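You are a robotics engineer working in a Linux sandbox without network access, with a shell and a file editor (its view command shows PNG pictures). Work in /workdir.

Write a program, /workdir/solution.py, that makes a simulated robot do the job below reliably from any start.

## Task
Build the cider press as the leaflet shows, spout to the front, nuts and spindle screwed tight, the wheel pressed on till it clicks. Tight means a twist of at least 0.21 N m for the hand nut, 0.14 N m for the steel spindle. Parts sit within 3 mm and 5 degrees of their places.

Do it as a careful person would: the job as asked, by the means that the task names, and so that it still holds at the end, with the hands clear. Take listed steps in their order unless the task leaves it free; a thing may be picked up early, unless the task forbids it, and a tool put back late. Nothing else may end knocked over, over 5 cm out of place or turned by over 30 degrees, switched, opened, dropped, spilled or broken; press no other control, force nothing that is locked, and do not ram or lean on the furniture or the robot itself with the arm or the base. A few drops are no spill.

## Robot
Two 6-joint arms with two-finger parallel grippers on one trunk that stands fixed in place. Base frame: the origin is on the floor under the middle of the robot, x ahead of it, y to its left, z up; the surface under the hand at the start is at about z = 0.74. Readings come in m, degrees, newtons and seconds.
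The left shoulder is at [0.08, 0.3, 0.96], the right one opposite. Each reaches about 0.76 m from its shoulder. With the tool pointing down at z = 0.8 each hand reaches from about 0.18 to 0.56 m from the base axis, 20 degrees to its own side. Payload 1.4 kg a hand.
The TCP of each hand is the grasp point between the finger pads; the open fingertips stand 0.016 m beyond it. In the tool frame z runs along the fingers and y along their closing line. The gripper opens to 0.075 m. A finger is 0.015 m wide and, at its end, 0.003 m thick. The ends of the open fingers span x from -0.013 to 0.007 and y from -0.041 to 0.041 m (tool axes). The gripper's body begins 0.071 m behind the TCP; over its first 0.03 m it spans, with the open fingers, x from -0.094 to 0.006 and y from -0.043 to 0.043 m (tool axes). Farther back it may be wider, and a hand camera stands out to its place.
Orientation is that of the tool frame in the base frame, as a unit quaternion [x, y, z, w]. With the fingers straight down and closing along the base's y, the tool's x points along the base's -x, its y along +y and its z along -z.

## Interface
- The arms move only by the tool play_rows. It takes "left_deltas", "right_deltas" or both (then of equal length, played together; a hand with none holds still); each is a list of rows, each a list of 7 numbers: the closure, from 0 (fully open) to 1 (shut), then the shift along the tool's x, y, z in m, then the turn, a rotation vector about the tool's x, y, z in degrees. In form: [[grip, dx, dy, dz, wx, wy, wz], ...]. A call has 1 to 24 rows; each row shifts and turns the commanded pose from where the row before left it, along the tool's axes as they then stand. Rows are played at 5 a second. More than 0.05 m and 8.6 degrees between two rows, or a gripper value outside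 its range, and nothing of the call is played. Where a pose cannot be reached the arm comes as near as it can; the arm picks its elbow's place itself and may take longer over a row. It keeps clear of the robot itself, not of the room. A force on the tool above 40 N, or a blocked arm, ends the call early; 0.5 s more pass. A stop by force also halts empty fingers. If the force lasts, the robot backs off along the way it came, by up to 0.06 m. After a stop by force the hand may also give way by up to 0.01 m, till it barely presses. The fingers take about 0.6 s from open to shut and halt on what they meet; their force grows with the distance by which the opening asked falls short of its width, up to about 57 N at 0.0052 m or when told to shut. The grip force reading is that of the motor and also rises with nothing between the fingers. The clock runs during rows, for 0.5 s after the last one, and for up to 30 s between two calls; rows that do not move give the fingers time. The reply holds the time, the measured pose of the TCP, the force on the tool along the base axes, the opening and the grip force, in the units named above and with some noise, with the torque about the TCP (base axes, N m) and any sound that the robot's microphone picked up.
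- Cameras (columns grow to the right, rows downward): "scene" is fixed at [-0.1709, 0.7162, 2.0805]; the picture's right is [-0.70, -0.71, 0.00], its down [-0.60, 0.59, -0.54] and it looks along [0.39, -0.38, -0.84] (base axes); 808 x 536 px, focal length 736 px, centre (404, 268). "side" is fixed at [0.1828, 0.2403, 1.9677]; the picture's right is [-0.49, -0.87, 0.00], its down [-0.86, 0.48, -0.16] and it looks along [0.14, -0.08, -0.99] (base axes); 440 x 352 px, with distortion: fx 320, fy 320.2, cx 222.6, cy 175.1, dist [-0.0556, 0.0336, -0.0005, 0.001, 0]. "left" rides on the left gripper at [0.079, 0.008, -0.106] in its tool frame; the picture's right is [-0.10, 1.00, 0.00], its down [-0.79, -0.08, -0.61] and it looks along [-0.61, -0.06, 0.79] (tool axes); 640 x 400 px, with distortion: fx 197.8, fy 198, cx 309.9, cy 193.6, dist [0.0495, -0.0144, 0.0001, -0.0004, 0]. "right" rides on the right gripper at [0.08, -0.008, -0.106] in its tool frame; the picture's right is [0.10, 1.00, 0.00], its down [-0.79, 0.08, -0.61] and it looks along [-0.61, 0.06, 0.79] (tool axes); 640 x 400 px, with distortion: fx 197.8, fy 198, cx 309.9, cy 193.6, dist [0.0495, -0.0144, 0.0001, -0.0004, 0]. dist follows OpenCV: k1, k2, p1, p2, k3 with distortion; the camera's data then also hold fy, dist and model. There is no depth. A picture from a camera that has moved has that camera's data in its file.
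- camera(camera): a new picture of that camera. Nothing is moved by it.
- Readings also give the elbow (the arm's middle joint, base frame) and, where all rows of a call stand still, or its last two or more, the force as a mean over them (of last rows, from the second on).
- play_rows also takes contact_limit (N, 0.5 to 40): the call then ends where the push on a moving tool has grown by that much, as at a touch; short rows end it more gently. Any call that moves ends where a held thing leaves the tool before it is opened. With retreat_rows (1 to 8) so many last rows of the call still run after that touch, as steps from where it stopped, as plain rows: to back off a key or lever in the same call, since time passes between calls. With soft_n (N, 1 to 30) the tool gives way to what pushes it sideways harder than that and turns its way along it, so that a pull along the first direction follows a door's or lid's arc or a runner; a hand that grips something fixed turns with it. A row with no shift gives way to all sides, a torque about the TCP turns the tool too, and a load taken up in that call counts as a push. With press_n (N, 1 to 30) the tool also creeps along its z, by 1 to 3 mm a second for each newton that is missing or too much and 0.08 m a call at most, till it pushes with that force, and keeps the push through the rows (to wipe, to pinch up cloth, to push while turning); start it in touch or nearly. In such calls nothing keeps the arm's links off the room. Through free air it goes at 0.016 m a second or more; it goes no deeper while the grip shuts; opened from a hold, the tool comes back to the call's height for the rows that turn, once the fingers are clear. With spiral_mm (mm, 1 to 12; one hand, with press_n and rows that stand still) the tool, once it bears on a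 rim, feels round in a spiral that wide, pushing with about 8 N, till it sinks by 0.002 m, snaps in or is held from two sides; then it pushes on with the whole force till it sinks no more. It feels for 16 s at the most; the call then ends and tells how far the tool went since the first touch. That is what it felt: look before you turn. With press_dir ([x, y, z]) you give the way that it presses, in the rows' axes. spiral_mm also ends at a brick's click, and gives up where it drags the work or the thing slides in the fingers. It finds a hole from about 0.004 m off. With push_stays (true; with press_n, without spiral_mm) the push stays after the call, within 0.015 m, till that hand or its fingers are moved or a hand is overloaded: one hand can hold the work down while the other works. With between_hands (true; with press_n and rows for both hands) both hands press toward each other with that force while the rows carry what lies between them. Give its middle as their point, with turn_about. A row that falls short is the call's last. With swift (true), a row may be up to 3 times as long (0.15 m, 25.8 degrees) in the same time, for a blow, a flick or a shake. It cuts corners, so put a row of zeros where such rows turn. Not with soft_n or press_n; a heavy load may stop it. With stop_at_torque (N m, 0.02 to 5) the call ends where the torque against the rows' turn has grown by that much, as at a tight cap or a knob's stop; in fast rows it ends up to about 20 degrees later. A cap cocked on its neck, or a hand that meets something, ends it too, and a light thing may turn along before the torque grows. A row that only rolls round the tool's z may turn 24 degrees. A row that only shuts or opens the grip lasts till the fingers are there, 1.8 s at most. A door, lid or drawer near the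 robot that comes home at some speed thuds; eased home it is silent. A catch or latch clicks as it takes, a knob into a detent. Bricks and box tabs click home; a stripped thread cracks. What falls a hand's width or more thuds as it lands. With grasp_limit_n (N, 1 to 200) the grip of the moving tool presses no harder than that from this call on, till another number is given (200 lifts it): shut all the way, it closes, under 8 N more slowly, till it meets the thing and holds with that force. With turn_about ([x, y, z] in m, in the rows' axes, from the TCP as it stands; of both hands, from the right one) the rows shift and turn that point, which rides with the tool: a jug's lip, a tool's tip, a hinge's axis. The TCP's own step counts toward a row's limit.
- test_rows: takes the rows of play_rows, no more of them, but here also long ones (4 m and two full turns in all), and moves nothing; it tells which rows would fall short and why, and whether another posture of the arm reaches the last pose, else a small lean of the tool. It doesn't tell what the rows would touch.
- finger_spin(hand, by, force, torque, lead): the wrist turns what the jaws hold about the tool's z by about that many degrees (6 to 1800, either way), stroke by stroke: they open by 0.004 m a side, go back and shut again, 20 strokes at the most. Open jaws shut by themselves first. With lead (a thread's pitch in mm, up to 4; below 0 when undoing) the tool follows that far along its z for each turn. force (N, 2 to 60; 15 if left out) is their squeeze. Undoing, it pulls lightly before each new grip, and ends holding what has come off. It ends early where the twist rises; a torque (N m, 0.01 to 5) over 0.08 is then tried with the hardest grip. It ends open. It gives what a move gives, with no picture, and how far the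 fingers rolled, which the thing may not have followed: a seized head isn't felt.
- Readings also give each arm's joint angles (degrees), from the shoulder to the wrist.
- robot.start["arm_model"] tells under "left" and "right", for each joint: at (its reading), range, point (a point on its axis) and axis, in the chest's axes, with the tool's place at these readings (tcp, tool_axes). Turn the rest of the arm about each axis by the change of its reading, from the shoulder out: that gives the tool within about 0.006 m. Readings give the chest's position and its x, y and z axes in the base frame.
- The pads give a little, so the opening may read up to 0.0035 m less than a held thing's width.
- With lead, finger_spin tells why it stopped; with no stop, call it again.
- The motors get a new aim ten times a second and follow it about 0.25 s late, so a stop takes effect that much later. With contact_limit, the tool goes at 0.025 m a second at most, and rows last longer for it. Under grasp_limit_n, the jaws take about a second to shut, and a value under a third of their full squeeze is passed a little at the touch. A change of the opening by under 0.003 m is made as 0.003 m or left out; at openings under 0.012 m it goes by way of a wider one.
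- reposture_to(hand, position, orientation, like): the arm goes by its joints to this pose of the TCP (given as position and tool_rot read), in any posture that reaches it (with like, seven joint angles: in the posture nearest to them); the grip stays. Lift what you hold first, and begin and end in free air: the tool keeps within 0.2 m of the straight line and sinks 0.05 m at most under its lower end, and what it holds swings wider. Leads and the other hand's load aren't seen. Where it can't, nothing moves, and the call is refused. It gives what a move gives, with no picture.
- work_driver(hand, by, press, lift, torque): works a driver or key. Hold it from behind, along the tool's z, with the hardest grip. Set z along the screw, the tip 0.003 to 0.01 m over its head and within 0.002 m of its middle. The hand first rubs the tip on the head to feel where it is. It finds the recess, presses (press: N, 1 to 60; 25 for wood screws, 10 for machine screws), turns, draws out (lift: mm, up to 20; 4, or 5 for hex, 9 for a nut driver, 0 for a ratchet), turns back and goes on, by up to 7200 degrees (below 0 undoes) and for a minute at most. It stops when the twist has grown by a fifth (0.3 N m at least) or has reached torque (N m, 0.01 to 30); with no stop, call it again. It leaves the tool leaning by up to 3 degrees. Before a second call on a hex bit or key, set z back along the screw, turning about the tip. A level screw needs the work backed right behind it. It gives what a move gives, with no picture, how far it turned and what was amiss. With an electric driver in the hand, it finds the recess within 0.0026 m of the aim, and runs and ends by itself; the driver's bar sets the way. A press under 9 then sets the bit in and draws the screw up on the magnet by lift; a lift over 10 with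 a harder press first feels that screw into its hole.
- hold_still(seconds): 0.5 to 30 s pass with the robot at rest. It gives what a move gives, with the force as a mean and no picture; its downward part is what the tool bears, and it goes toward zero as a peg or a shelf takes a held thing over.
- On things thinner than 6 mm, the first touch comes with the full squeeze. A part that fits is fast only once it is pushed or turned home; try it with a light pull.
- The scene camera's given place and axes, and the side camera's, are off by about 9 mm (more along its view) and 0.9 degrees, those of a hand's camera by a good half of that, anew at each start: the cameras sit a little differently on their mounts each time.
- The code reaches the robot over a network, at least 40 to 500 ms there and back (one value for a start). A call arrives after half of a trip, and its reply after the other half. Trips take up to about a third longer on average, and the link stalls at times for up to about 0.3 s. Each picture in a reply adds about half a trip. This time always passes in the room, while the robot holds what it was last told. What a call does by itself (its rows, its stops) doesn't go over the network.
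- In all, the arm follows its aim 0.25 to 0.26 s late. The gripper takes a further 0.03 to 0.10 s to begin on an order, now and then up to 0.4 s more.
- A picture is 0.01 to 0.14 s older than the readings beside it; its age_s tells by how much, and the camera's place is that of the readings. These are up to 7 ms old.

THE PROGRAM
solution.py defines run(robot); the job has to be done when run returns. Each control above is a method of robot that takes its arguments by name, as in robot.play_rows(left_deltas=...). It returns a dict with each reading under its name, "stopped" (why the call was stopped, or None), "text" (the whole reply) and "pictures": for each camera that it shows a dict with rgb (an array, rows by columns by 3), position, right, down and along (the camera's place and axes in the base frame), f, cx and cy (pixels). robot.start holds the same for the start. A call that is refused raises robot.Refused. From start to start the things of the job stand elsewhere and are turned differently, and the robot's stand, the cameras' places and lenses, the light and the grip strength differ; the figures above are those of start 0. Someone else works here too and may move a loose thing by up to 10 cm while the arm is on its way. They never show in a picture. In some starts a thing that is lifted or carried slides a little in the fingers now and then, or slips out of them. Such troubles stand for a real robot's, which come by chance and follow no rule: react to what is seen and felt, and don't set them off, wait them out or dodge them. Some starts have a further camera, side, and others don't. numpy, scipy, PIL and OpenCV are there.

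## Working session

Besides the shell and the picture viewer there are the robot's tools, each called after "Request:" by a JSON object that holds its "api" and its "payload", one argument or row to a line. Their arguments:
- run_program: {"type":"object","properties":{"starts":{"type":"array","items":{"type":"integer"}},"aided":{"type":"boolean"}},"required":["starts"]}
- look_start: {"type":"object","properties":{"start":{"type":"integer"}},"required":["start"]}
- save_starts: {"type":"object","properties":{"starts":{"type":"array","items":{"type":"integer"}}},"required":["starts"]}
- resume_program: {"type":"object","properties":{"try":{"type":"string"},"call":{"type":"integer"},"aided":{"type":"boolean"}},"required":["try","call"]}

Start 0 reads:
t: 0.0
left_position: [0.3982, 0.3, 0.883]
left_tool_rot: [0.006, 1.0, -0.003, 0.004]
left_force: [0.1, 0.2, -0.1]
left_torque: [-0.01, -0.02, -0.01]
left_width: 0.075
left_finger_force: 0.1
left_joint angles: [-0.1, 26.7, 0.0, 93.7, 59.2, 89.6, -0.8]
left_elbow: [0.199, 0.3, 1.1961]
right_position: [0.3946, -0.3007, 0.8828]
right_tool_rot: [-0.009, 1.0, -0.008, -0.004]
right_force: [-0.2, -0.2, -0.6]
right_torque: [0.04, -0.03, 0.0]
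right_width: 0.075
right_finger_force: 0.2
right_joint angles: [0.4, 26.8, 0.0, 93.7, 59.9, 90.9, -0.6]
right_elbow: [0.199, -0.299, 1.196]
chest position: [-0.0001, -0.0001, 0.96]
chest axes: [[1.0, 0.0, 0.0], [0.0, 1.0, 0.0], [0.0, 0.0, 1.0]]
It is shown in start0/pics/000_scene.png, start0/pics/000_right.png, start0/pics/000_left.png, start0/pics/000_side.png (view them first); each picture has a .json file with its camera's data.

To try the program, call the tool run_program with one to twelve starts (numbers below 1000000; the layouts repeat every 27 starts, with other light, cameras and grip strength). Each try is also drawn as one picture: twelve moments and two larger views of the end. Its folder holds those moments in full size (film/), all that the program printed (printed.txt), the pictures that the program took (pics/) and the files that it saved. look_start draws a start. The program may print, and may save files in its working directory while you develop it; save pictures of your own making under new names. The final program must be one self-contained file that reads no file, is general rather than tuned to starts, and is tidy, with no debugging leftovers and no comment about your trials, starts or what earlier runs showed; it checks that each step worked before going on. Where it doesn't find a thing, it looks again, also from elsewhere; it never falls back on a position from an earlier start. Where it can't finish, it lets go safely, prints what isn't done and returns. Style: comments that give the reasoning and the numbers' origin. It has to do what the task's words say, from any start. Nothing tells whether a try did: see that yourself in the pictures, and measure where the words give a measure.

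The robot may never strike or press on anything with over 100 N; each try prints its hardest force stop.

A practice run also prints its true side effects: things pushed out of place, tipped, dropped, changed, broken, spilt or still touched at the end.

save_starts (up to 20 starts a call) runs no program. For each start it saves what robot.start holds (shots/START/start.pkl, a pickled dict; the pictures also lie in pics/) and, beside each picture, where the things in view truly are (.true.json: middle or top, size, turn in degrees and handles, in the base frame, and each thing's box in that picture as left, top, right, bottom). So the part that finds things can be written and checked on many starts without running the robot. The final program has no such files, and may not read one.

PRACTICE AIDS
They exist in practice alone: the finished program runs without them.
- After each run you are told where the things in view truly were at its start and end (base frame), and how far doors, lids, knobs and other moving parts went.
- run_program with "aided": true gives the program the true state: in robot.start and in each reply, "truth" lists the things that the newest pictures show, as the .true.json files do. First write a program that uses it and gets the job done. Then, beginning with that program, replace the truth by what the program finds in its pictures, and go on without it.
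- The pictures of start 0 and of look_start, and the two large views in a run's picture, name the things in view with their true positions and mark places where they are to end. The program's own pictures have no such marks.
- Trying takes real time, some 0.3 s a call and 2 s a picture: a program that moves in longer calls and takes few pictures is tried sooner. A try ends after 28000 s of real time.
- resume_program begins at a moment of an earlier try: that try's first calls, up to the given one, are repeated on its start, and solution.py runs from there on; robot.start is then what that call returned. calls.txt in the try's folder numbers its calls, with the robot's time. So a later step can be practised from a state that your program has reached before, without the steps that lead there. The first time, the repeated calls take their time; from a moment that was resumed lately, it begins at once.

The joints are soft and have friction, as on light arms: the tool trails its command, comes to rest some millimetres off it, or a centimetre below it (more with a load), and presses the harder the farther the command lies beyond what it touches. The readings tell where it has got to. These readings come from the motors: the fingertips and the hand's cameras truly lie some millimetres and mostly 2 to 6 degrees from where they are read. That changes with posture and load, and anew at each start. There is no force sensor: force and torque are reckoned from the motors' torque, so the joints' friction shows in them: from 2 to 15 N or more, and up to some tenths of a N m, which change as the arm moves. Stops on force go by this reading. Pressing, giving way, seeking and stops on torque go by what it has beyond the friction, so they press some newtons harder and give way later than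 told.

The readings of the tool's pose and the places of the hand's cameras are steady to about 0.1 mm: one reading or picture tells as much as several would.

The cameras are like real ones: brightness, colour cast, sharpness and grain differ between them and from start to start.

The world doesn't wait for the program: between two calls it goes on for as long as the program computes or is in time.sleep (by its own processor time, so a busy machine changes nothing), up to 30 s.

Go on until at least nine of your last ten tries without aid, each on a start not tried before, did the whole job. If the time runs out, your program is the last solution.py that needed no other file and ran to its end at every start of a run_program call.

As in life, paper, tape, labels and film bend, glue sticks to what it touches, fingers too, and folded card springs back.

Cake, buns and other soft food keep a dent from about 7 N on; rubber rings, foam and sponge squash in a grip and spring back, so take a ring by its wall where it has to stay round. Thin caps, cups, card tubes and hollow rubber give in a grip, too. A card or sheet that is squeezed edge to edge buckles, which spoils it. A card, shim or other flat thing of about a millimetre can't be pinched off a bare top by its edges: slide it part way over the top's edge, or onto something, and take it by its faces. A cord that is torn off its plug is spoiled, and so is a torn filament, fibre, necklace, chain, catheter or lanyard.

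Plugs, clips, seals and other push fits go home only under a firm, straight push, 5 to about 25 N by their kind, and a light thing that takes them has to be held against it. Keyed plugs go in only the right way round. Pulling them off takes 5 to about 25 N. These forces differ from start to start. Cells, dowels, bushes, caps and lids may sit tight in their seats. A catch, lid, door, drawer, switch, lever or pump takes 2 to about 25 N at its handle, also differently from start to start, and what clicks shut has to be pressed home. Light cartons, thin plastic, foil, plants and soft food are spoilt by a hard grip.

```bash
cd /workdir; ls -laR . | head -60; cat start0/pics/*.json | head -150; nproc; free -g; python3 -c "import cv2,scipy,numpy;print(cv2.__version__,scipy.__version__,numpy.__version__)"; pip list 2>/dev/null
```

```text
.:
total 16
drwxr-xr-x  4 agent agent 4096 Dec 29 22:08 .
drwxr-xr-x 22 root  root  4096 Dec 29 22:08 ..
drwxr-xr-x  2 agent agent 4096 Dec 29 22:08 pics
drwxr-xr-x  3 agent agent 4096 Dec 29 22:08 start0

./pics:
total 8
drwxr-xr-x 2 agent agent 4096 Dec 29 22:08 .
drwxr-xr-x 4 agent agent 4096 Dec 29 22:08 ..

./start0:
total 12
drwxr-xr-x 3 agent agent 4096 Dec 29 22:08 .
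drwxr-xr-x 4 agent agent 4096 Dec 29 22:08 ..
drwxr-xr-x 2 agent agent 4096 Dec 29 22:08 pics

./start0/pics:
total 1556
drwxr-xr-x 2 agent agent   4096 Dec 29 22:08 .
drwxr-xr-x 3 agent agent   4096 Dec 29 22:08 ..
-rw-r--r-- 1 agent agent    279 Jan  1  1970 000_left.json
-rw-r--r-- 1 agent agent 302708 Jan  1  1970 000_left.png
-rw-r--r-- 1 agent agent    275 Jan  1  1970 000_right.json
-rw-r--r-- 1 agent agent 338664 Jan  1  1970 000_right.png
-rw-r--r-- 1 agent agent    200 Jan  1  1970 000_scene.json
-rw-r--r-- 1 agent agent 647062 Jan  1  1970 000_scene.png
-rw-r--r-- 1 agent agent    276 Jan  1  1970 000_side.json
-rw-r--r-- 1 agent agent 278190 Jan  1  1970 000_side.png
{"position": [0.3181, 0.3097, 0.9884], "right": [0.1083, 0.9941, -0.0063], "down": [0.7823, -0.0814, 0.6176], "along": [0.6134, -0.0718, -0.7865], "f": 197.8, "cx": 309.9, "cy": 193.6, "fy": 198.0, "dist": [0.0495, -0.0144, 0.0001, -0.0004, 0], "model": "radial", "age_s": 0.038}{"position": [0.3158, -0.3084, 0.991], "right": [-0.117, 0.993, -0.0146], "down": [0.7901, 0.102, 0.6044], "along": [0.6016, 0.0592, -0.7966], "f": 197.8, "cx": 309.9, "cy": 193.6, "fy": 198.0, "dist": [0.0495, -0.0144, 0.0001, -0.0004, 0], "model": "radial", "age_s": 0.028}{"position": [-0.1709, 0.7162, 2.0805], "right": [-0.6995, -0.7147, 0.0], "down": [-0.6011, 0.5884, -0.5408], "along": [0.3865, -0.3783, -0.8412], "f": 736.3, "cx": 404.0, "cy": 268.0, "age_s": 0.075}{"position": [0.1828, 0.2403, 1.9677], "right": [-0.4906, -0.8714, 0.0], "down": [-0.8596, 0.484, -0.1635], "along": [0.1424, -0.0802, -0.9865], "f": 320.0, "cx": 222.6, "cy": 175.1, "fy": 320.2, "dist": [-0.0556, 0.0336, -0.0005, 0.001, 0], "model": "radial", "age_s": 0.095}2
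               total        used        free      shared  buff/cache   available
Mem:               3           0           3           0           0           3
Swap:              0           0           0
4.12.0 1.16.1 2.3.5
```

View /workdir/start0/pics/000_scene.png

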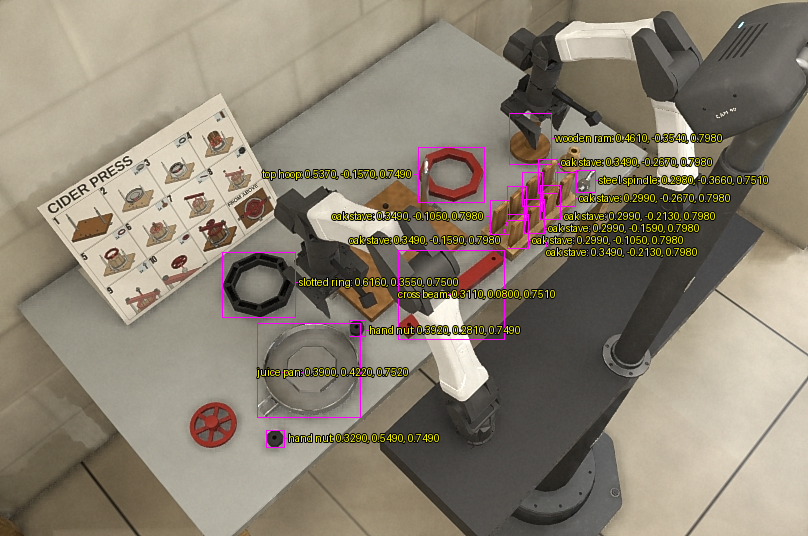

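View /workdir/start0/pics/000_right.png

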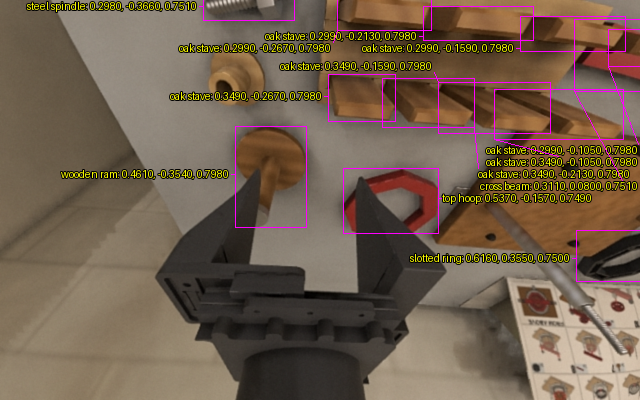

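View /workdir/start0/pics/000_left.png

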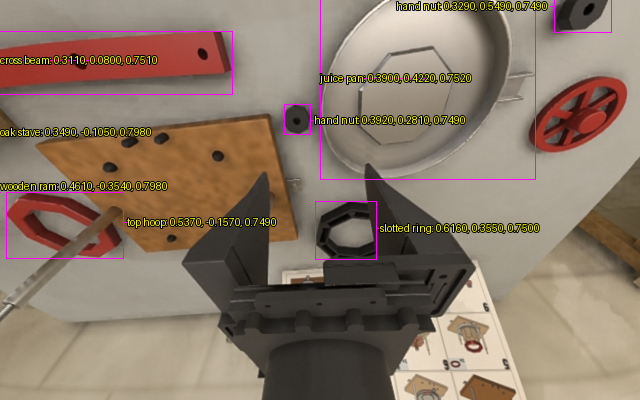

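View /workdir/start0/pics/000_side.png

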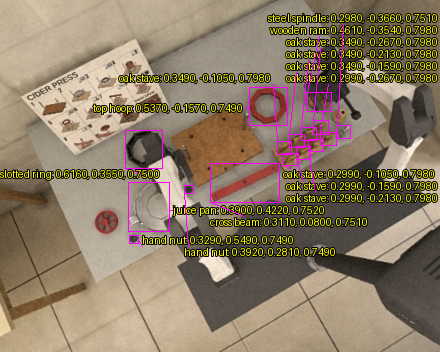

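Request:
{"api": "save_starts", "payload": {
  "starts": [0,1,2,3,4,5,6,7,8,9,10,11,12,13,14,15,16,17,18,19]
}}

```text
shots/0: start.pkl, pics/000_scene.true.json, pics/000_right.true.json, pics/000_left.true.json, pics/000_side.true.json
shots/1: start.pkl, pics/000_scene.true.json, pics/000_right.true.json, pics/000_left.true.json, pics/000_side.true.json
shots/2: start.pkl, pics/000_scene.true.json, pics/000_right.true.json, pics/000_left.true.json, pics/000_side.true.json
shots/3: start.pkl, pics/000_scene.true.json, pics/000_right.true.json, pics/000_left.true.json, pics/000_side.true.json
shots/4: start.pkl, pics/000_scene.true.json, pics/000_right.true.json, pics/000_left.true.json, pics/000_side.true.json
shots/5: start.pkl, pics/000_scene.true.json, pics/000_right.true.json, pics/000_left.true.json, pics/000_side.true.json
shots/6: start.pkl, pics/000_scene.true.json, pics/000_right.true.json, pics/000_left.true.json, pics/000_side.true.json
shots/7: start.pkl, pics/000_scene.true.json, pics/000_right.true.json, pics/000_left.true.json, pics/000_side.true.json
shots/8: start.pkl, pics/000_scene.true.json, pics/000_right.true.json, pics/000_left.true.json, pics/000_side.true.json
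shots/9: start.pkl, pics/000_scene.true.json, pics/000_right.true.json, pics/000_left.true.json, pics/000_side.true.json
shots/10: start.pkl, pics/000_scene.true.json, pics/000_right.true.json, pics/000_left.true.json, pics/000_side.true.json
shots/11: start.pkl, pics/000_scene.true.json, pics/000_right.true.json, pics/000_left.true.json, pics/000_side.true.json
shots/12: start.pkl, pics/000_scene.true.json, pics/000_right.true.json, pics/000_left.true.json, pics/000_side.true.json
shots/13: start.pkl, pics/000_scene.true.json, pics/000_right.true.json, pics/000_left.true.json, pics/000_side.true.json
shots/14: start.pkl, pics/000_scene.true.json, pics/000_right.true.json, pics/000_left.true.json, pics/000_side.true.json
shots/15: start.pkl, pics/000_scene.true.json, pics/000_right.true.json, pics/000_left.true.json, pics/000_side.true.json
shots/16: start.pkl, pics/000_scene.true.json, pics/000_right.true.json, pics/000_left.true.json, pics/000_side.true.json
shots/17: start.pkl, pics/000_scene.true.json, pics/000_right.true.json, pics/000_left.true.json, pics/000_side.true.json
shots/18: start.pkl, pics/000_scene.true.json, pics/000_right.true.json, pics/000_left.true.json, pics/000_side.true.json
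shots/19: start.pkl, pics/000_scene.true.json, pics/000_right.true.json, pics/000_left.true.json, pics/000_side.true.json
```

Request:
{"api": "save_starts", "payload": {
  "starts": [20,21,22,23,24,25,26]
}}

```text
shots/20: start.pkl, pics/000_scene.true.json, pics/000_right.true.json, pics/000_left.true.json, pics/000_side.true.json
shots/21: start.pkl, pics/000_scene.true.json, pics/000_right.true.json, pics/000_left.true.json, pics/000_side.true.json
shots/22: start.pkl, pics/000_scene.true.json, pics/000_right.true.json, pics/000_left.true.json, pics/000_side.true.json
shots/23: start.pkl, pics/000_scene.true.json, pics/000_right.true.json, pics/000_left.true.json, pics/000_side.true.json
shots/24: start.pkl, pics/000_scene.true.json, pics/000_right.true.json, pics/000_left.true.json, pics/000_side.true.json
shots/25: start.pkl, pics/000_scene.true.json, pics/000_right.true.json, pics/000_left.true.json, pics/000_side.true.json
shots/26: start.pkl, pics/000_scene.true.json, pics/000_right.true.json, pics/000_left.true.json, pics/000_side.true.json
```

```bash
cd /workdir; ls shots/0/pics; python3 -c "
import pickle,json
s=pickle.load(open('shots/0/start.pkl','rb'))
for k,v in s.items():
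    if k=='pictures':
        for c,p in v.items(): print(c,{a:(b.shape if a=='rgb' else b) for a,b in p.items()})
    else: print(k,':',v)
"; cat shots/0/pics/000_scene.true.json; echo; cat shots/0/pics/000_left.true.json
```

```text
000_left.json
000_left.png
000_left.true.json
000_right.json
000_right.png
000_right.true.json
000_scene.json
000_scene.png
000_scene.true.json
000_side.json
000_side.png
000_side.true.json
stopped : None
text : t: 0.0
left_position: [0.3982, 0.3, 0.883]
left_tool_rot: [0.006, 1.0, -0.003, 0.004]
left_force: [0.1, 0.2, -0.1]
left_torque: [-0.01, -0.02, -0.01]
left_width: 0.075
left_finger_force: 0.1
left_joint angles: [-0.1, 26.7, 0.0, 93.7, 59.2, 89.6, -0.8]
left_elbow: [0.199, 0.3, 1.1961]
right_position: [0.3946, -0.3007, 0.8828]
right_tool_rot: [-0.009, 1.0, -0.008, -0.004]
right_force: [-0.2, -0.2, -0.6]
right_torque: [0.04, -0.03, 0.0]
right_width: 0.075
right_finger_force: 0.2
right_joint angles: [0.4, 26.8, 0.0, 93.7, 59.9, 90.9, -0.6]
right_elbow: [0.199, -0.299, 1.196]
chest position: [-0.0001, -0.0001, 0.96]
chest axes: [[1.0, 0.0, 0.0], [0.0, 1.0, 0.0], [0.0, 0.0, 1.0]]
t : 0.0
left_position : [0.3982, 0.3, 0.883]
left_tool_rot : [0.006, 1.0, -0.003, 0.004]
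left_force : [0.1, 0.2, -0.1]
left_torque : [-0.01, -0.02, -0.01]
left_width : 0.075
left_finger_force : 0.1
left_joint angles : [-0.1, 26.7, 0.0, 93.7, 59.2, 89.6, -0.8]
left_elbow : [0.199, 0.3, 1.1961]
right_position : [0.3946, -0.3007, 0.8828]
right_tool_rot : [-0.009, 1.0, -0.008, -0.004]
right_force : [-0.2, -0.2, -0.6]
right_torque : [0.04, -0.03, 0.0]
right_width : 0.075
right_finger_force : 0.2
right_joint angles : [0.4, 26.8, 0.0, 93.7, 59.9, 90.9, -0.6]
right_elbow : [0.199, -0.299, 1.196]
chest position : [-0.0001, -0.0001, 0.96]
chest axes : [[1.0, 0.0, 0.0], [0.0, 1.0, 0.0], [0.0, 0.0, 1.0]]
scene {'position': array([-0.1709,  0.7162,  2.0805]), 'right': array([-0.6995, -0.7147,  0.    ]), 'down': array([-0.6011,  0.5884, -0.5408]), 'along': array([ 0.3865, -0.3783, -0.8412]), 'f': 736.3, 'cx': 404.0, 'cy': 268.0, 'age_s': 0.075, 'rgb': (536, 808, 3)}
right {'position': array([ 0.3158, -0.3084,  0.991 ]), 'right': array([-0.117 ,  0.993 , -0.0146]), 'down': array([0.7901, 0.102 , 0.6044]), 'along': array([ 0.6016,  0.0592, -0.7966]), 'f': 197.8, 'cx': 309.9, 'cy': 193.6, 'fy': 198.0, 'dist': array([ 0.0495, -0.0144,  0.0001, -0.0004,  0.    ]), 'model': 'radial', 'age_s': 0.028, 'rgb': (400, 640, 3)}
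left {'position': array([0.3181, 0.3097, 0.9884]), 'right': array([ 0.1083,  0.9941, -0.0063]), 'down': array([ 0.7823, -0.0814,  0.6176]), 'along': array([ 0.6134, -0.0718, -0.7865]), 'f': 197.8, 'cx': 309.9, 'cy': 193.6, 'fy': 198.0, 'dist': array([ 0.0495, -0.0144,  0.0001, -0.0004,  0.    ]), 'model': 'radial', 'age_s': 0.038, 'rgb': (400, 640, 3)}
side {'position': array([0.1828, 0.2403, 1.9677]), 'right': array([-0.4906, -0.8714,  0.    ]), 'down': array([-0.8596,  0.484 , -0.1635]), 'along': array([ 0.1424, -0.0802, -0.9865]), 'f': 320.0, 'cx': 222.6, 'cy': 175.1, 'fy': 320.2, 'dist': array([-0.0556,  0.0336, -0.0005,  0.001 ,  0.    ]), 'model': 'radial', 'age_s': 0.095, 'rgb': (352, 440, 3)}
arm_model : {'left': {'at': [-0.1, 26.75, 0.0, 93.69, 59.19, 89.64, -0.81], 'range': [[-148.0, 173.0], [-88.0, 118.0], [0.0, 0.0], [2.0, 175.0], [-88.0, 88.0], [2.0, 178.0], [-118.0, 118.0]], 'point': [[0.06, 0.3, -0.0409], [0.08, 0.3, 0.0], [0.08, 0.3, 0.0], [0.1988, 0.3002, 0.2358], [0.4404, 0.3006, 0.1633], [0.4804, 0.3007, 0.0896], [0.4412, 0.3004, 0.0541]], 'axis': [[0.0, 0.0, -1.0], [-0.0017, 1.0, 0.0], [0.0, 0.0, 0.0], [-0.0017, 1.0, 0.0], [-0.0017, 1.0, 0.0], [1.0, 0.0017, 0.0065], [-0.0065, 0.0063, 1.0]], 'slides': [False, False, False, False, False, False, False], 'tcp': [0.398, 0.3001, -0.0772], 'tool_axes': [[-0.9999, 0.0124, -0.0066], [0.0124, 0.9999, -0.0062], [0.0065, -0.0063, -1.0]]}, 'right': {'at': [0.39, 26.81, 0.0, 93.72, 59.92, 90.86, -0.63], 'range': [[-148.0, 173.0], [-88.0, 118.0], [0.0, 0.0], [2.0, 175.0], [-88.0, 88.0], [2.0, 178.0], [-118.0, 118.0]], 'point': [[0.06, -0.3, -0.0409], [0.08, -0.2998, 0.0], [0.08, -0.2998, 0.0], [0.1991, -0.299, 0.2356], [0.4406, -0.2974, 0.1628], [0.4795, -0.2971, 0.0885], [0.4397, -0.2979, 0.0535]], 'axis': [[0.0, 0.0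, 1.0], [-0.0069, 1.0, 0.0], [0.0, 0.0, 0.0], [-0.0069, 1.0, 0.0], [-0.0069, 1.0, 0.0], [-0.9999, -0.0069, 0.0079], [-0.0078, -0.0151, -0.9999]], 'slides': [False, False, False, False, False, False, False], 'tcp': [0.3947, -0.3007, -0.0771], 'tool_axes': [[-0.9998, -0.0179, 0.008], [-0.018, 0.9997, -0.0149], [-0.0078, -0.0151, -0.9999]]}}
{"time_s": 0.0, "things": [{"name": "juice pan", "centre": [0.39, 0.422, 0.752], "size": [0.19, 0.223, 0.024], "yaw": -180.0, "tilt": 0, "foot_top_z": [0.74, 0.764], "box": [257, 323, 360, 417]}, {"name": "slotted ring", "centre": [0.616, 0.355, 0.75], "size": [0.141, 0.141, 0.02], "yaw": 120.0, "tilt": 0, "foot_top_z": [0.74, 0.76], "box": [222, 252, 295, 317]}, {"name": "oak stave", "centre": [0.299, -0.105, 0.798], "size": [0.04, 0.01, 0.1], "yaw": -90.0, "tilt": 0, "foot_top_z": [0.748, 0.848], "box": [507, 214, 528, 248]}, {"name": "oak stave", "centre": [0.299, -0.159, 0.798], "size": [0.04, 0.01, 0.1], "yaw": -90.0, "tilt": 0, "foot_top_z": [0.748, 0.848], "box": [524, 199, 544, 233]}, {"name": "oak stave", "centre": [0.299, -0.213, 0.798], "size": [0.04, 0.01, 0.1], "yaw": -90.0, "tilt": 0, "foot_top_z": [0.748, 0.848], "box": [540, 185, 560, 219]}, {"name": "oak stave", "centre": [0.299, -0.267, 0.798], "size": [0.04, 0.01, 0.1], "yaw": -90.0, "tilt": 0, "foot_top_z": [0.748, 0.848], "box": [555, 172, 575, 206]}, {"name": "oak stave", "centre": [0.349, -0.105, 0.798], "size": [0.04, 0.01, 0.1], "yaw": -90.0, "tilt": 0, "foot_top_z": [0.748, 0.848], "box": [490, 200, 509, 234]}, {"name": "oak stave", "centre": [0.349, -0.159, 0.798], "size": [0.04, 0.01, 0.1], "yaw": -90.0, "tilt": 0, "foot_top_z": [0.748, 0.848], "box": [507, 186, 526, 220]}, {"name": "oak stave", "centre": [0.349, -0.213, 0.798], "size": [0.04, 0.01, 0.1], "yaw":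 -90.0, "tilt": 0, "foot_top_z": [0.748, 0.848], "box": [522, 172, 542, 206]}, {"name": "oak stave", "centre": [0.349, -0.267, 0.798], "size": [0.04, 0.01, 0.1], "yaw": -90.0, "tilt": 0, "foot_top_z": [0.748, 0.848], "box": [538, 159, 557, 193]}, {"name": "top hoop", "centre": [0.537, -0.157, 0.749], "size": [0.143, 0.143, 0.018], "yaw": 26.0, "tilt": 0, "foot_top_z": [0.74, 0.757], "box": [418, 147, 484, 202]}, {"name": "wooden ram", "centre": [0.461, -0.354, 0.798], "size": [0.098, 0.098, 0.116], "yaw": 89.0, "tilt": 0, "foot_top_z": [0.74, 0.856], "box": [509, 113, 551, 164]}, {"name": "cross beam", "centre": [0.311, 0.08, 0.751], "size": [0.276, 0.032, 0.022], "yaw": -94.0, "tilt": 0, "foot_top_z": [0.74, 0.762], "box": [398, 250, 504, 339]}, {"name": "hand nut", "centre": [0.329, 0.549, 0.749], "size": [0.032, 0.032, 0.019], "yaw": -113.0, "tilt": 0, "foot_top_z": [0.74, 0.759], "box": [266, 430, 284, 447]}, {"name": "hand nut", "centre": [0.392, 0.281, 0.749], "size": [0.032, 0.032, 0.019], "yaw": -89.0, "tilt": 0, "foot_top_z": [0.74, 0.759], "box": [349, 320, 365, 336]}, {"name": "steel spindle", "centre": [0.298, -0.366, 0.751], "size": [0.026, 0.03, 0.079], "yaw": -77.0, "tilt": 82, "foot_top_z": [0.732, 0.77], "box": [576, 170, 595, 192]}]}
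{"time_s": 0.0, "things": [{"name": "juice pan", "centre": [0.39, 0.422, 0.752], "size": [0.19, 0.223, 0.024], "yaw": -180.0, "tilt": 0, "foot_top_z": [0.74, 0.764], "box": [320, -20, 535, 179]}, {"name": "slotted ring", "centre": [0.616, 0.355, 0.75], "size": [0.141, 0.141, 0.02], "yaw": 120.0, "tilt": 0, "foot_top_z": [0.74, 0.76], "box": [315, 201, 376, 259]}, {"name": "oak stave", "centre": [0.299, -0.105, 0.798], "size": [0.04, 0.01, 0.1], "yaw": -90.0, "tilt": 0, "foot_top_z": [0.748, 0.848]}, {"name": "oak stave", "centre": [0.299, -0.159, 0.798], "size": [0.04, 0.01, 0.1], "yaw": -90.0, "tilt": 0, "foot_top_z": [0.748, 0.848]}, {"name": "oak stave", "centre": [0.299, -0.213, 0.798], "size": [0.04, 0.01, 0.1], "yaw": -90.0, "tilt": 0, "foot_top_z": [0.748, 0.848]}, {"name": "oak stave", "centre": [0.299, -0.267, 0.798], "size": [0.04, 0.01, 0.1], "yaw": -90.0, "tilt": 0, "foot_top_z": [0.748, 0.848]}, {"name": "oak stave", "centre": [0.349, -0.105, 0.798], "size": [0.04, 0.01, 0.1], "yaw": -90.0, "tilt": 0, "foot_top_z": [0.748, 0.848], "box": [-57, 120, -23, 143]}, {"name": "oak stave", "centre": [0.349, -0.159, 0.798], "size": [0.04, 0.01, 0.1], "yaw": -90.0, "tilt": 0, "foot_top_z": [0.748, 0.848]}, {"name": "oak stave", "centre": [0.349, -0.213, 0.798], "size": [0.04, 0.01, 0.1], "yaw": -90.0, "tilt": 0, "foot_top_z": [0.748, 0.848]}, {"name": "oak stave", "centre": [0.349, -0.267, 0.798], "size": [0.04, 0.01, 0.1], "yaw": -90.0, "tilt": 0, "foot_top_z": [0.748, 0.848]}, {"name": "top hoop", "centre": [0.537, -0.157, 0.749], "size": [0.143, 0.143, 0.018], "yaw": 26.0, "tilt": 0, "foot_top_z": [0.74, 0.757], "box": [6, 192, 123, 258]}, {"name": "wooden ram", "centre": [0.461, -0.354, 0.798], "size": [0.098, 0.098, 0.116], "yaw": 89.0, "tilt": 0, "foot_top_z": [0.74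, 0.856], "box": [-59, 188, -28, 230]}, {"name": "cross beam", "centre": [0.311, 0.08, 0.751], "size": [0.276, 0.032, 0.022], "yaw": -94.0, "tilt": 0, "foot_top_z": [0.74, 0.762], "box": [-52, 31, 232, 94]}, {"name": "hand nut", "centre": [0.329, 0.549, 0.749], "size": [0.032, 0.032, 0.019], "yaw": -113.0, "tilt": 0, "foot_top_z": [0.74, 0.759], "box": [554, -17, 611, 32]}, {"name": "hand nut", "centre": [0.392, 0.281, 0.749], "size": [0.032, 0.032, 0.019], "yaw": -89.0, "tilt": 0, "foot_top_z": [0.74, 0.759], "box": [284, 104, 310, 134]}, {"name": "steel spindle", "centre": [0.298, -0.366, 0.751], "size": [0.026, 0.03, 0.079], "yaw": -77.0, "tilt": 82, "foot_top_z": [0.732, 0.77]}]}
```

```bash
cd /workdir; mkdir -p tmp; cat > montage.py <<'E'
import sys,cv2,numpy as np
def montage(files,cols,scale=1,crop=None,labels=None):
    ims=[]
    for i,f in enumerate(files):
        im=cv2.imread(f) if isinstance(f,str) else f
        if crop: im=im[crop[1]:crop[3],crop[0]:crop[2]]
        if scale!=1: im=cv2.resize(im,None,fx=scale,fy=scale,interpolation=cv2.INTER_CUBIC if scale>1 else cv2.INTER_AREA)
        im=im.copy()
        if labels: cv2.putText(im,str(labels[i]),(4,16),cv2.FONT_HERSHEY_SIMPLEX,0.55,(0,255,255),2)
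        ims.append(im)
    h=max(i.shape[0] for i in ims);w=max(i.shape[1] for i in ims)
    rows=(len(ims)+cols-1)//cols
    out=np.zeros((rows*h,cols*w,3),np.uint8)
    for i,im in enumerate(ims):
        out[i//cols*h:i//cols*h+im.shape[0],i%cols*w:i%cols*w+im.shape[1]]=im
    return out
E
python3 -c "
from montage import *
cv2.imwrite('tmp/a.png',montage(['shots/0/pics/000_scene.png'],1,5,(30,85,280,335)))
cv2.imwrite('tmp/b.png',montage(['shots/%d/pics/000_scene.png'%i for i in range(1,7)],2,1,labels=range(1,7)))
"
python3 -c "
import pickle,json
for i in range(27):
    s=pickle.load(open('shots/%d/start.pkl'%i,'rb'))
    print(i,list(s['pictures']),s['pictures']['scene']['position'],s['pictures']['scene']['f'],s['pictures']['scene']['rgb'].shape,s['left_position'],s['chest position'],s['pictures']['left']['f'],s['pictures']['left']['rgb'].shape)
"
```

```text
0 ['scene', 'right', 'left', 'side'] [-0.1709  0.7162  2.0805] 736.3 (536, 808, 3) [0.3982, 0.3, 0.883] [-0.0001, -0.0001, 0.96] 197.8 (400, 640, 3)
1 ['scene', 'right', 'left', 'side'] [0.2467 1.0022 1.5893] 517.6 (536, 808, 3) [0.3976, 0.3009, 0.8849] [-0.0, 0.0, 0.96] 197.8 (400, 640, 3)
2 ['scene', 'right', 'left', 'side'] [0.178  0.6574 1.775 ] 572.9 (536, 808, 3) [0.3975, 0.3058, 0.8829] [0.0001, 0.0001, 0.9601] 197.8 (400, 640, 3)
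3 ['scene', 'right', 'left', 'side'] [-0.289  -0.8339  1.8502] 736.3 (536, 808, 3) [0.3978, 0.3058, 0.8831] [0.0, 0.0001, 0.96] 197.8 (400, 640, 3)
4 ['scene', 'right', 'left', 'side'] [0.2398 0.8291 1.6437] 587.5 (536, 808, 3) [0.3969, 0.2992, 0.8837] [-0.0001, 0.0003, 0.9601] 197.8 (400, 640, 3)
5 ['scene', 'right', 'left', 'side'] [-0.3381  1.2008  2.0625] 736.3 (536, 808, 3) [0.3975, 0.3007, 0.883] [0.0001, -0.0001, 0.96] 197.8 (400, 640, 3)
6 ['scene', 'right', 'left', 'side'] [0.1749 0.7703 1.7349] 563.1 (536, 808, 3) [0.3972, 0.3006, 0.8821] [0.0001, 0.0, 0.96] 197.8 (400, 640, 3)
7 ['scene', 'right', 'left', 'side'] [0.6747 1.0756 2.0127] 625.1 (536, 808, 3) [0.397, 0.2996, 0.8829] [0.0002, 0.0002, 0.96] 197.8 (400, 640, 3)
8 ['scene', 'right', 'left', 'side'] [0.7673 0.7215 1.7207] 468.7 (536, 808, 3) [0.3965, 0.2979, 0.8825] [-0.0001, 0.0002, 0.9599] 197.8 (400, 640, 3)
9 ['scene', 'right', 'left', 'side'] [0.1532 0.7184 1.7786] 545.8 (536, 808, 3) [0.3963, 0.3054, 0.8844] [0.0002, 0.0001, 0.96] 197.8 (400, 640, 3)
10 ['scene', 'right', 'left', 'side'] [ 0.4621 -0.9788  1.5338] 529.8 (536, 808, 3) [0.3974, 0.3013, 0.8826] [0.0, -0.0, 0.9598] 197.8 (400, 640, 3)
11 ['scene', 'right', 'left', 'side'] [-0.5602 -1.1336  1.9988] 736.3 (536, 808, 3) [0.3977, 0.3, 0.8842] [-0.0002, -0.0, 0.96] 197.8 (400, 640, 3)
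12 ['scene', 'right', 'left', 'side'] [0.1085 0.9063 1.9658] 717.5 (536, 808, 3) [0.3975, 0.3003, 0.8823] [0.0001, 0.0, 0.9598] 197.8 (400, 640, 3)
13 ['scene', 'right', 'left', 'side'] [0.1855 1.007  2.096 ] 667.4 (536, 808, 3) [0.3968, 0.3002, 0.8827] [0.0, -0.0001, 0.96] 197.8 (400, 640, 3)
14 ['scene', 'right', 'left', 'side'] [ 0.2475 -0.7444  1.6878] 642.5 (536, 808, 3) [0.3963, 0.3003, 0.885] [0.0001, 0.0001, 0.96] 197.8 (400, 640, 3)
15 ['scene', 'right', 'left', 'side'] [-0.0378  0.8891  1.9484] 714.1 (536, 808, 3) [0.3972, 0.306, 0.8824] [-0.0, 0.0001, 0.9601] 197.8 (400, 640, 3)
16 ['scene', 'right', 'left', 'side'] [-0.0036  0.8     2.04  ] 736.3 (536, 808, 3) [0.3979, 0.2998, 0.8827] [0.0001, -0.0002, 0.9599] 197.8 (400, 640, 3)
17 ['scene', 'right', 'left', 'side'] [-0.0234  0.9379  2.0424] 736.3 (536, 808, 3) [0.3973, 0.3034, 0.8829] [0.0, 0.0001, 0.9599] 197.8 (400, 640, 3)
18 ['scene', 'right', 'left', 'side'] [0.8918 0.8555 1.6975] 466.6 (536, 808, 3) [0.3979, 0.2994, 0.8822] [-0.0001, 0.0001, 0.96] 197.8 (400, 640, 3)
19 ['scene', 'right', 'left', 'side'] [-0.278  -1.0065  2.2952] 736.3 (536, 808, 3) [0.3982, 0.3015, 0.8826] [-0.0001, 0.0001, 0.9601] 197.8 (400, 640, 3)
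20 ['scene', 'right', 'left', 'side'] [-0.1936  0.8591  1.9609] 736.3 (536, 808, 3) [0.3932, 0.3, 0.8911] [-0.0, -0.0001, 0.9601] 197.8 (400, 640, 3)
21 ['scene', 'right', 'left', 'side'] [0.1406 0.6811 1.8032] 594.0 (536, 808, 3) [0.3968, 0.2997, 0.8825] [0.0, 0.0, 0.96] 197.8 (400, 640, 3)
22 ['scene', 'right', 'left', 'side'] [0.9056 0.8204 1.666 ] 460.0 (536, 808, 3) [0.3969, 0.2967, 0.8844] [0.0001, -0.0001, 0.96] 197.8 (400, 640, 3)
23 ['scene', 'right', 'left', 'side'] [-0.4227  1.032   2.1502] 736.3 (536, 808, 3) [0.3974, 0.2998, 0.8827] [-0.0, -0.0001, 0.96] 197.8 (400, 640, 3)
24 ['scene', 'right', 'left', 'side'] [0.6114 0.8885 1.7101] 454.3 (536, 808, 3) [0.3986, 0.303, 0.8857] [0.0001, -0.0002, 0.96] 197.8 (400, 640, 3)
25 ['scene', 'right', 'left', 'side'] [0.1351 1.0405 1.5104] 596.4 (536, 808, 3) [0.3976, 0.3018, 0.8873] [-0.0001, -0.0001, 0.9601] 197.8 (400, 640, 3)
26 ['scene', 'right', 'left', 'side'] [-0.5705 -1.1093  1.9232] 736.3 (536, 808, 3) [0.3908, 0.3004, 0.8913] [0.0, -0.0, 0.9601] 197.8 (400, 640, 3)
```

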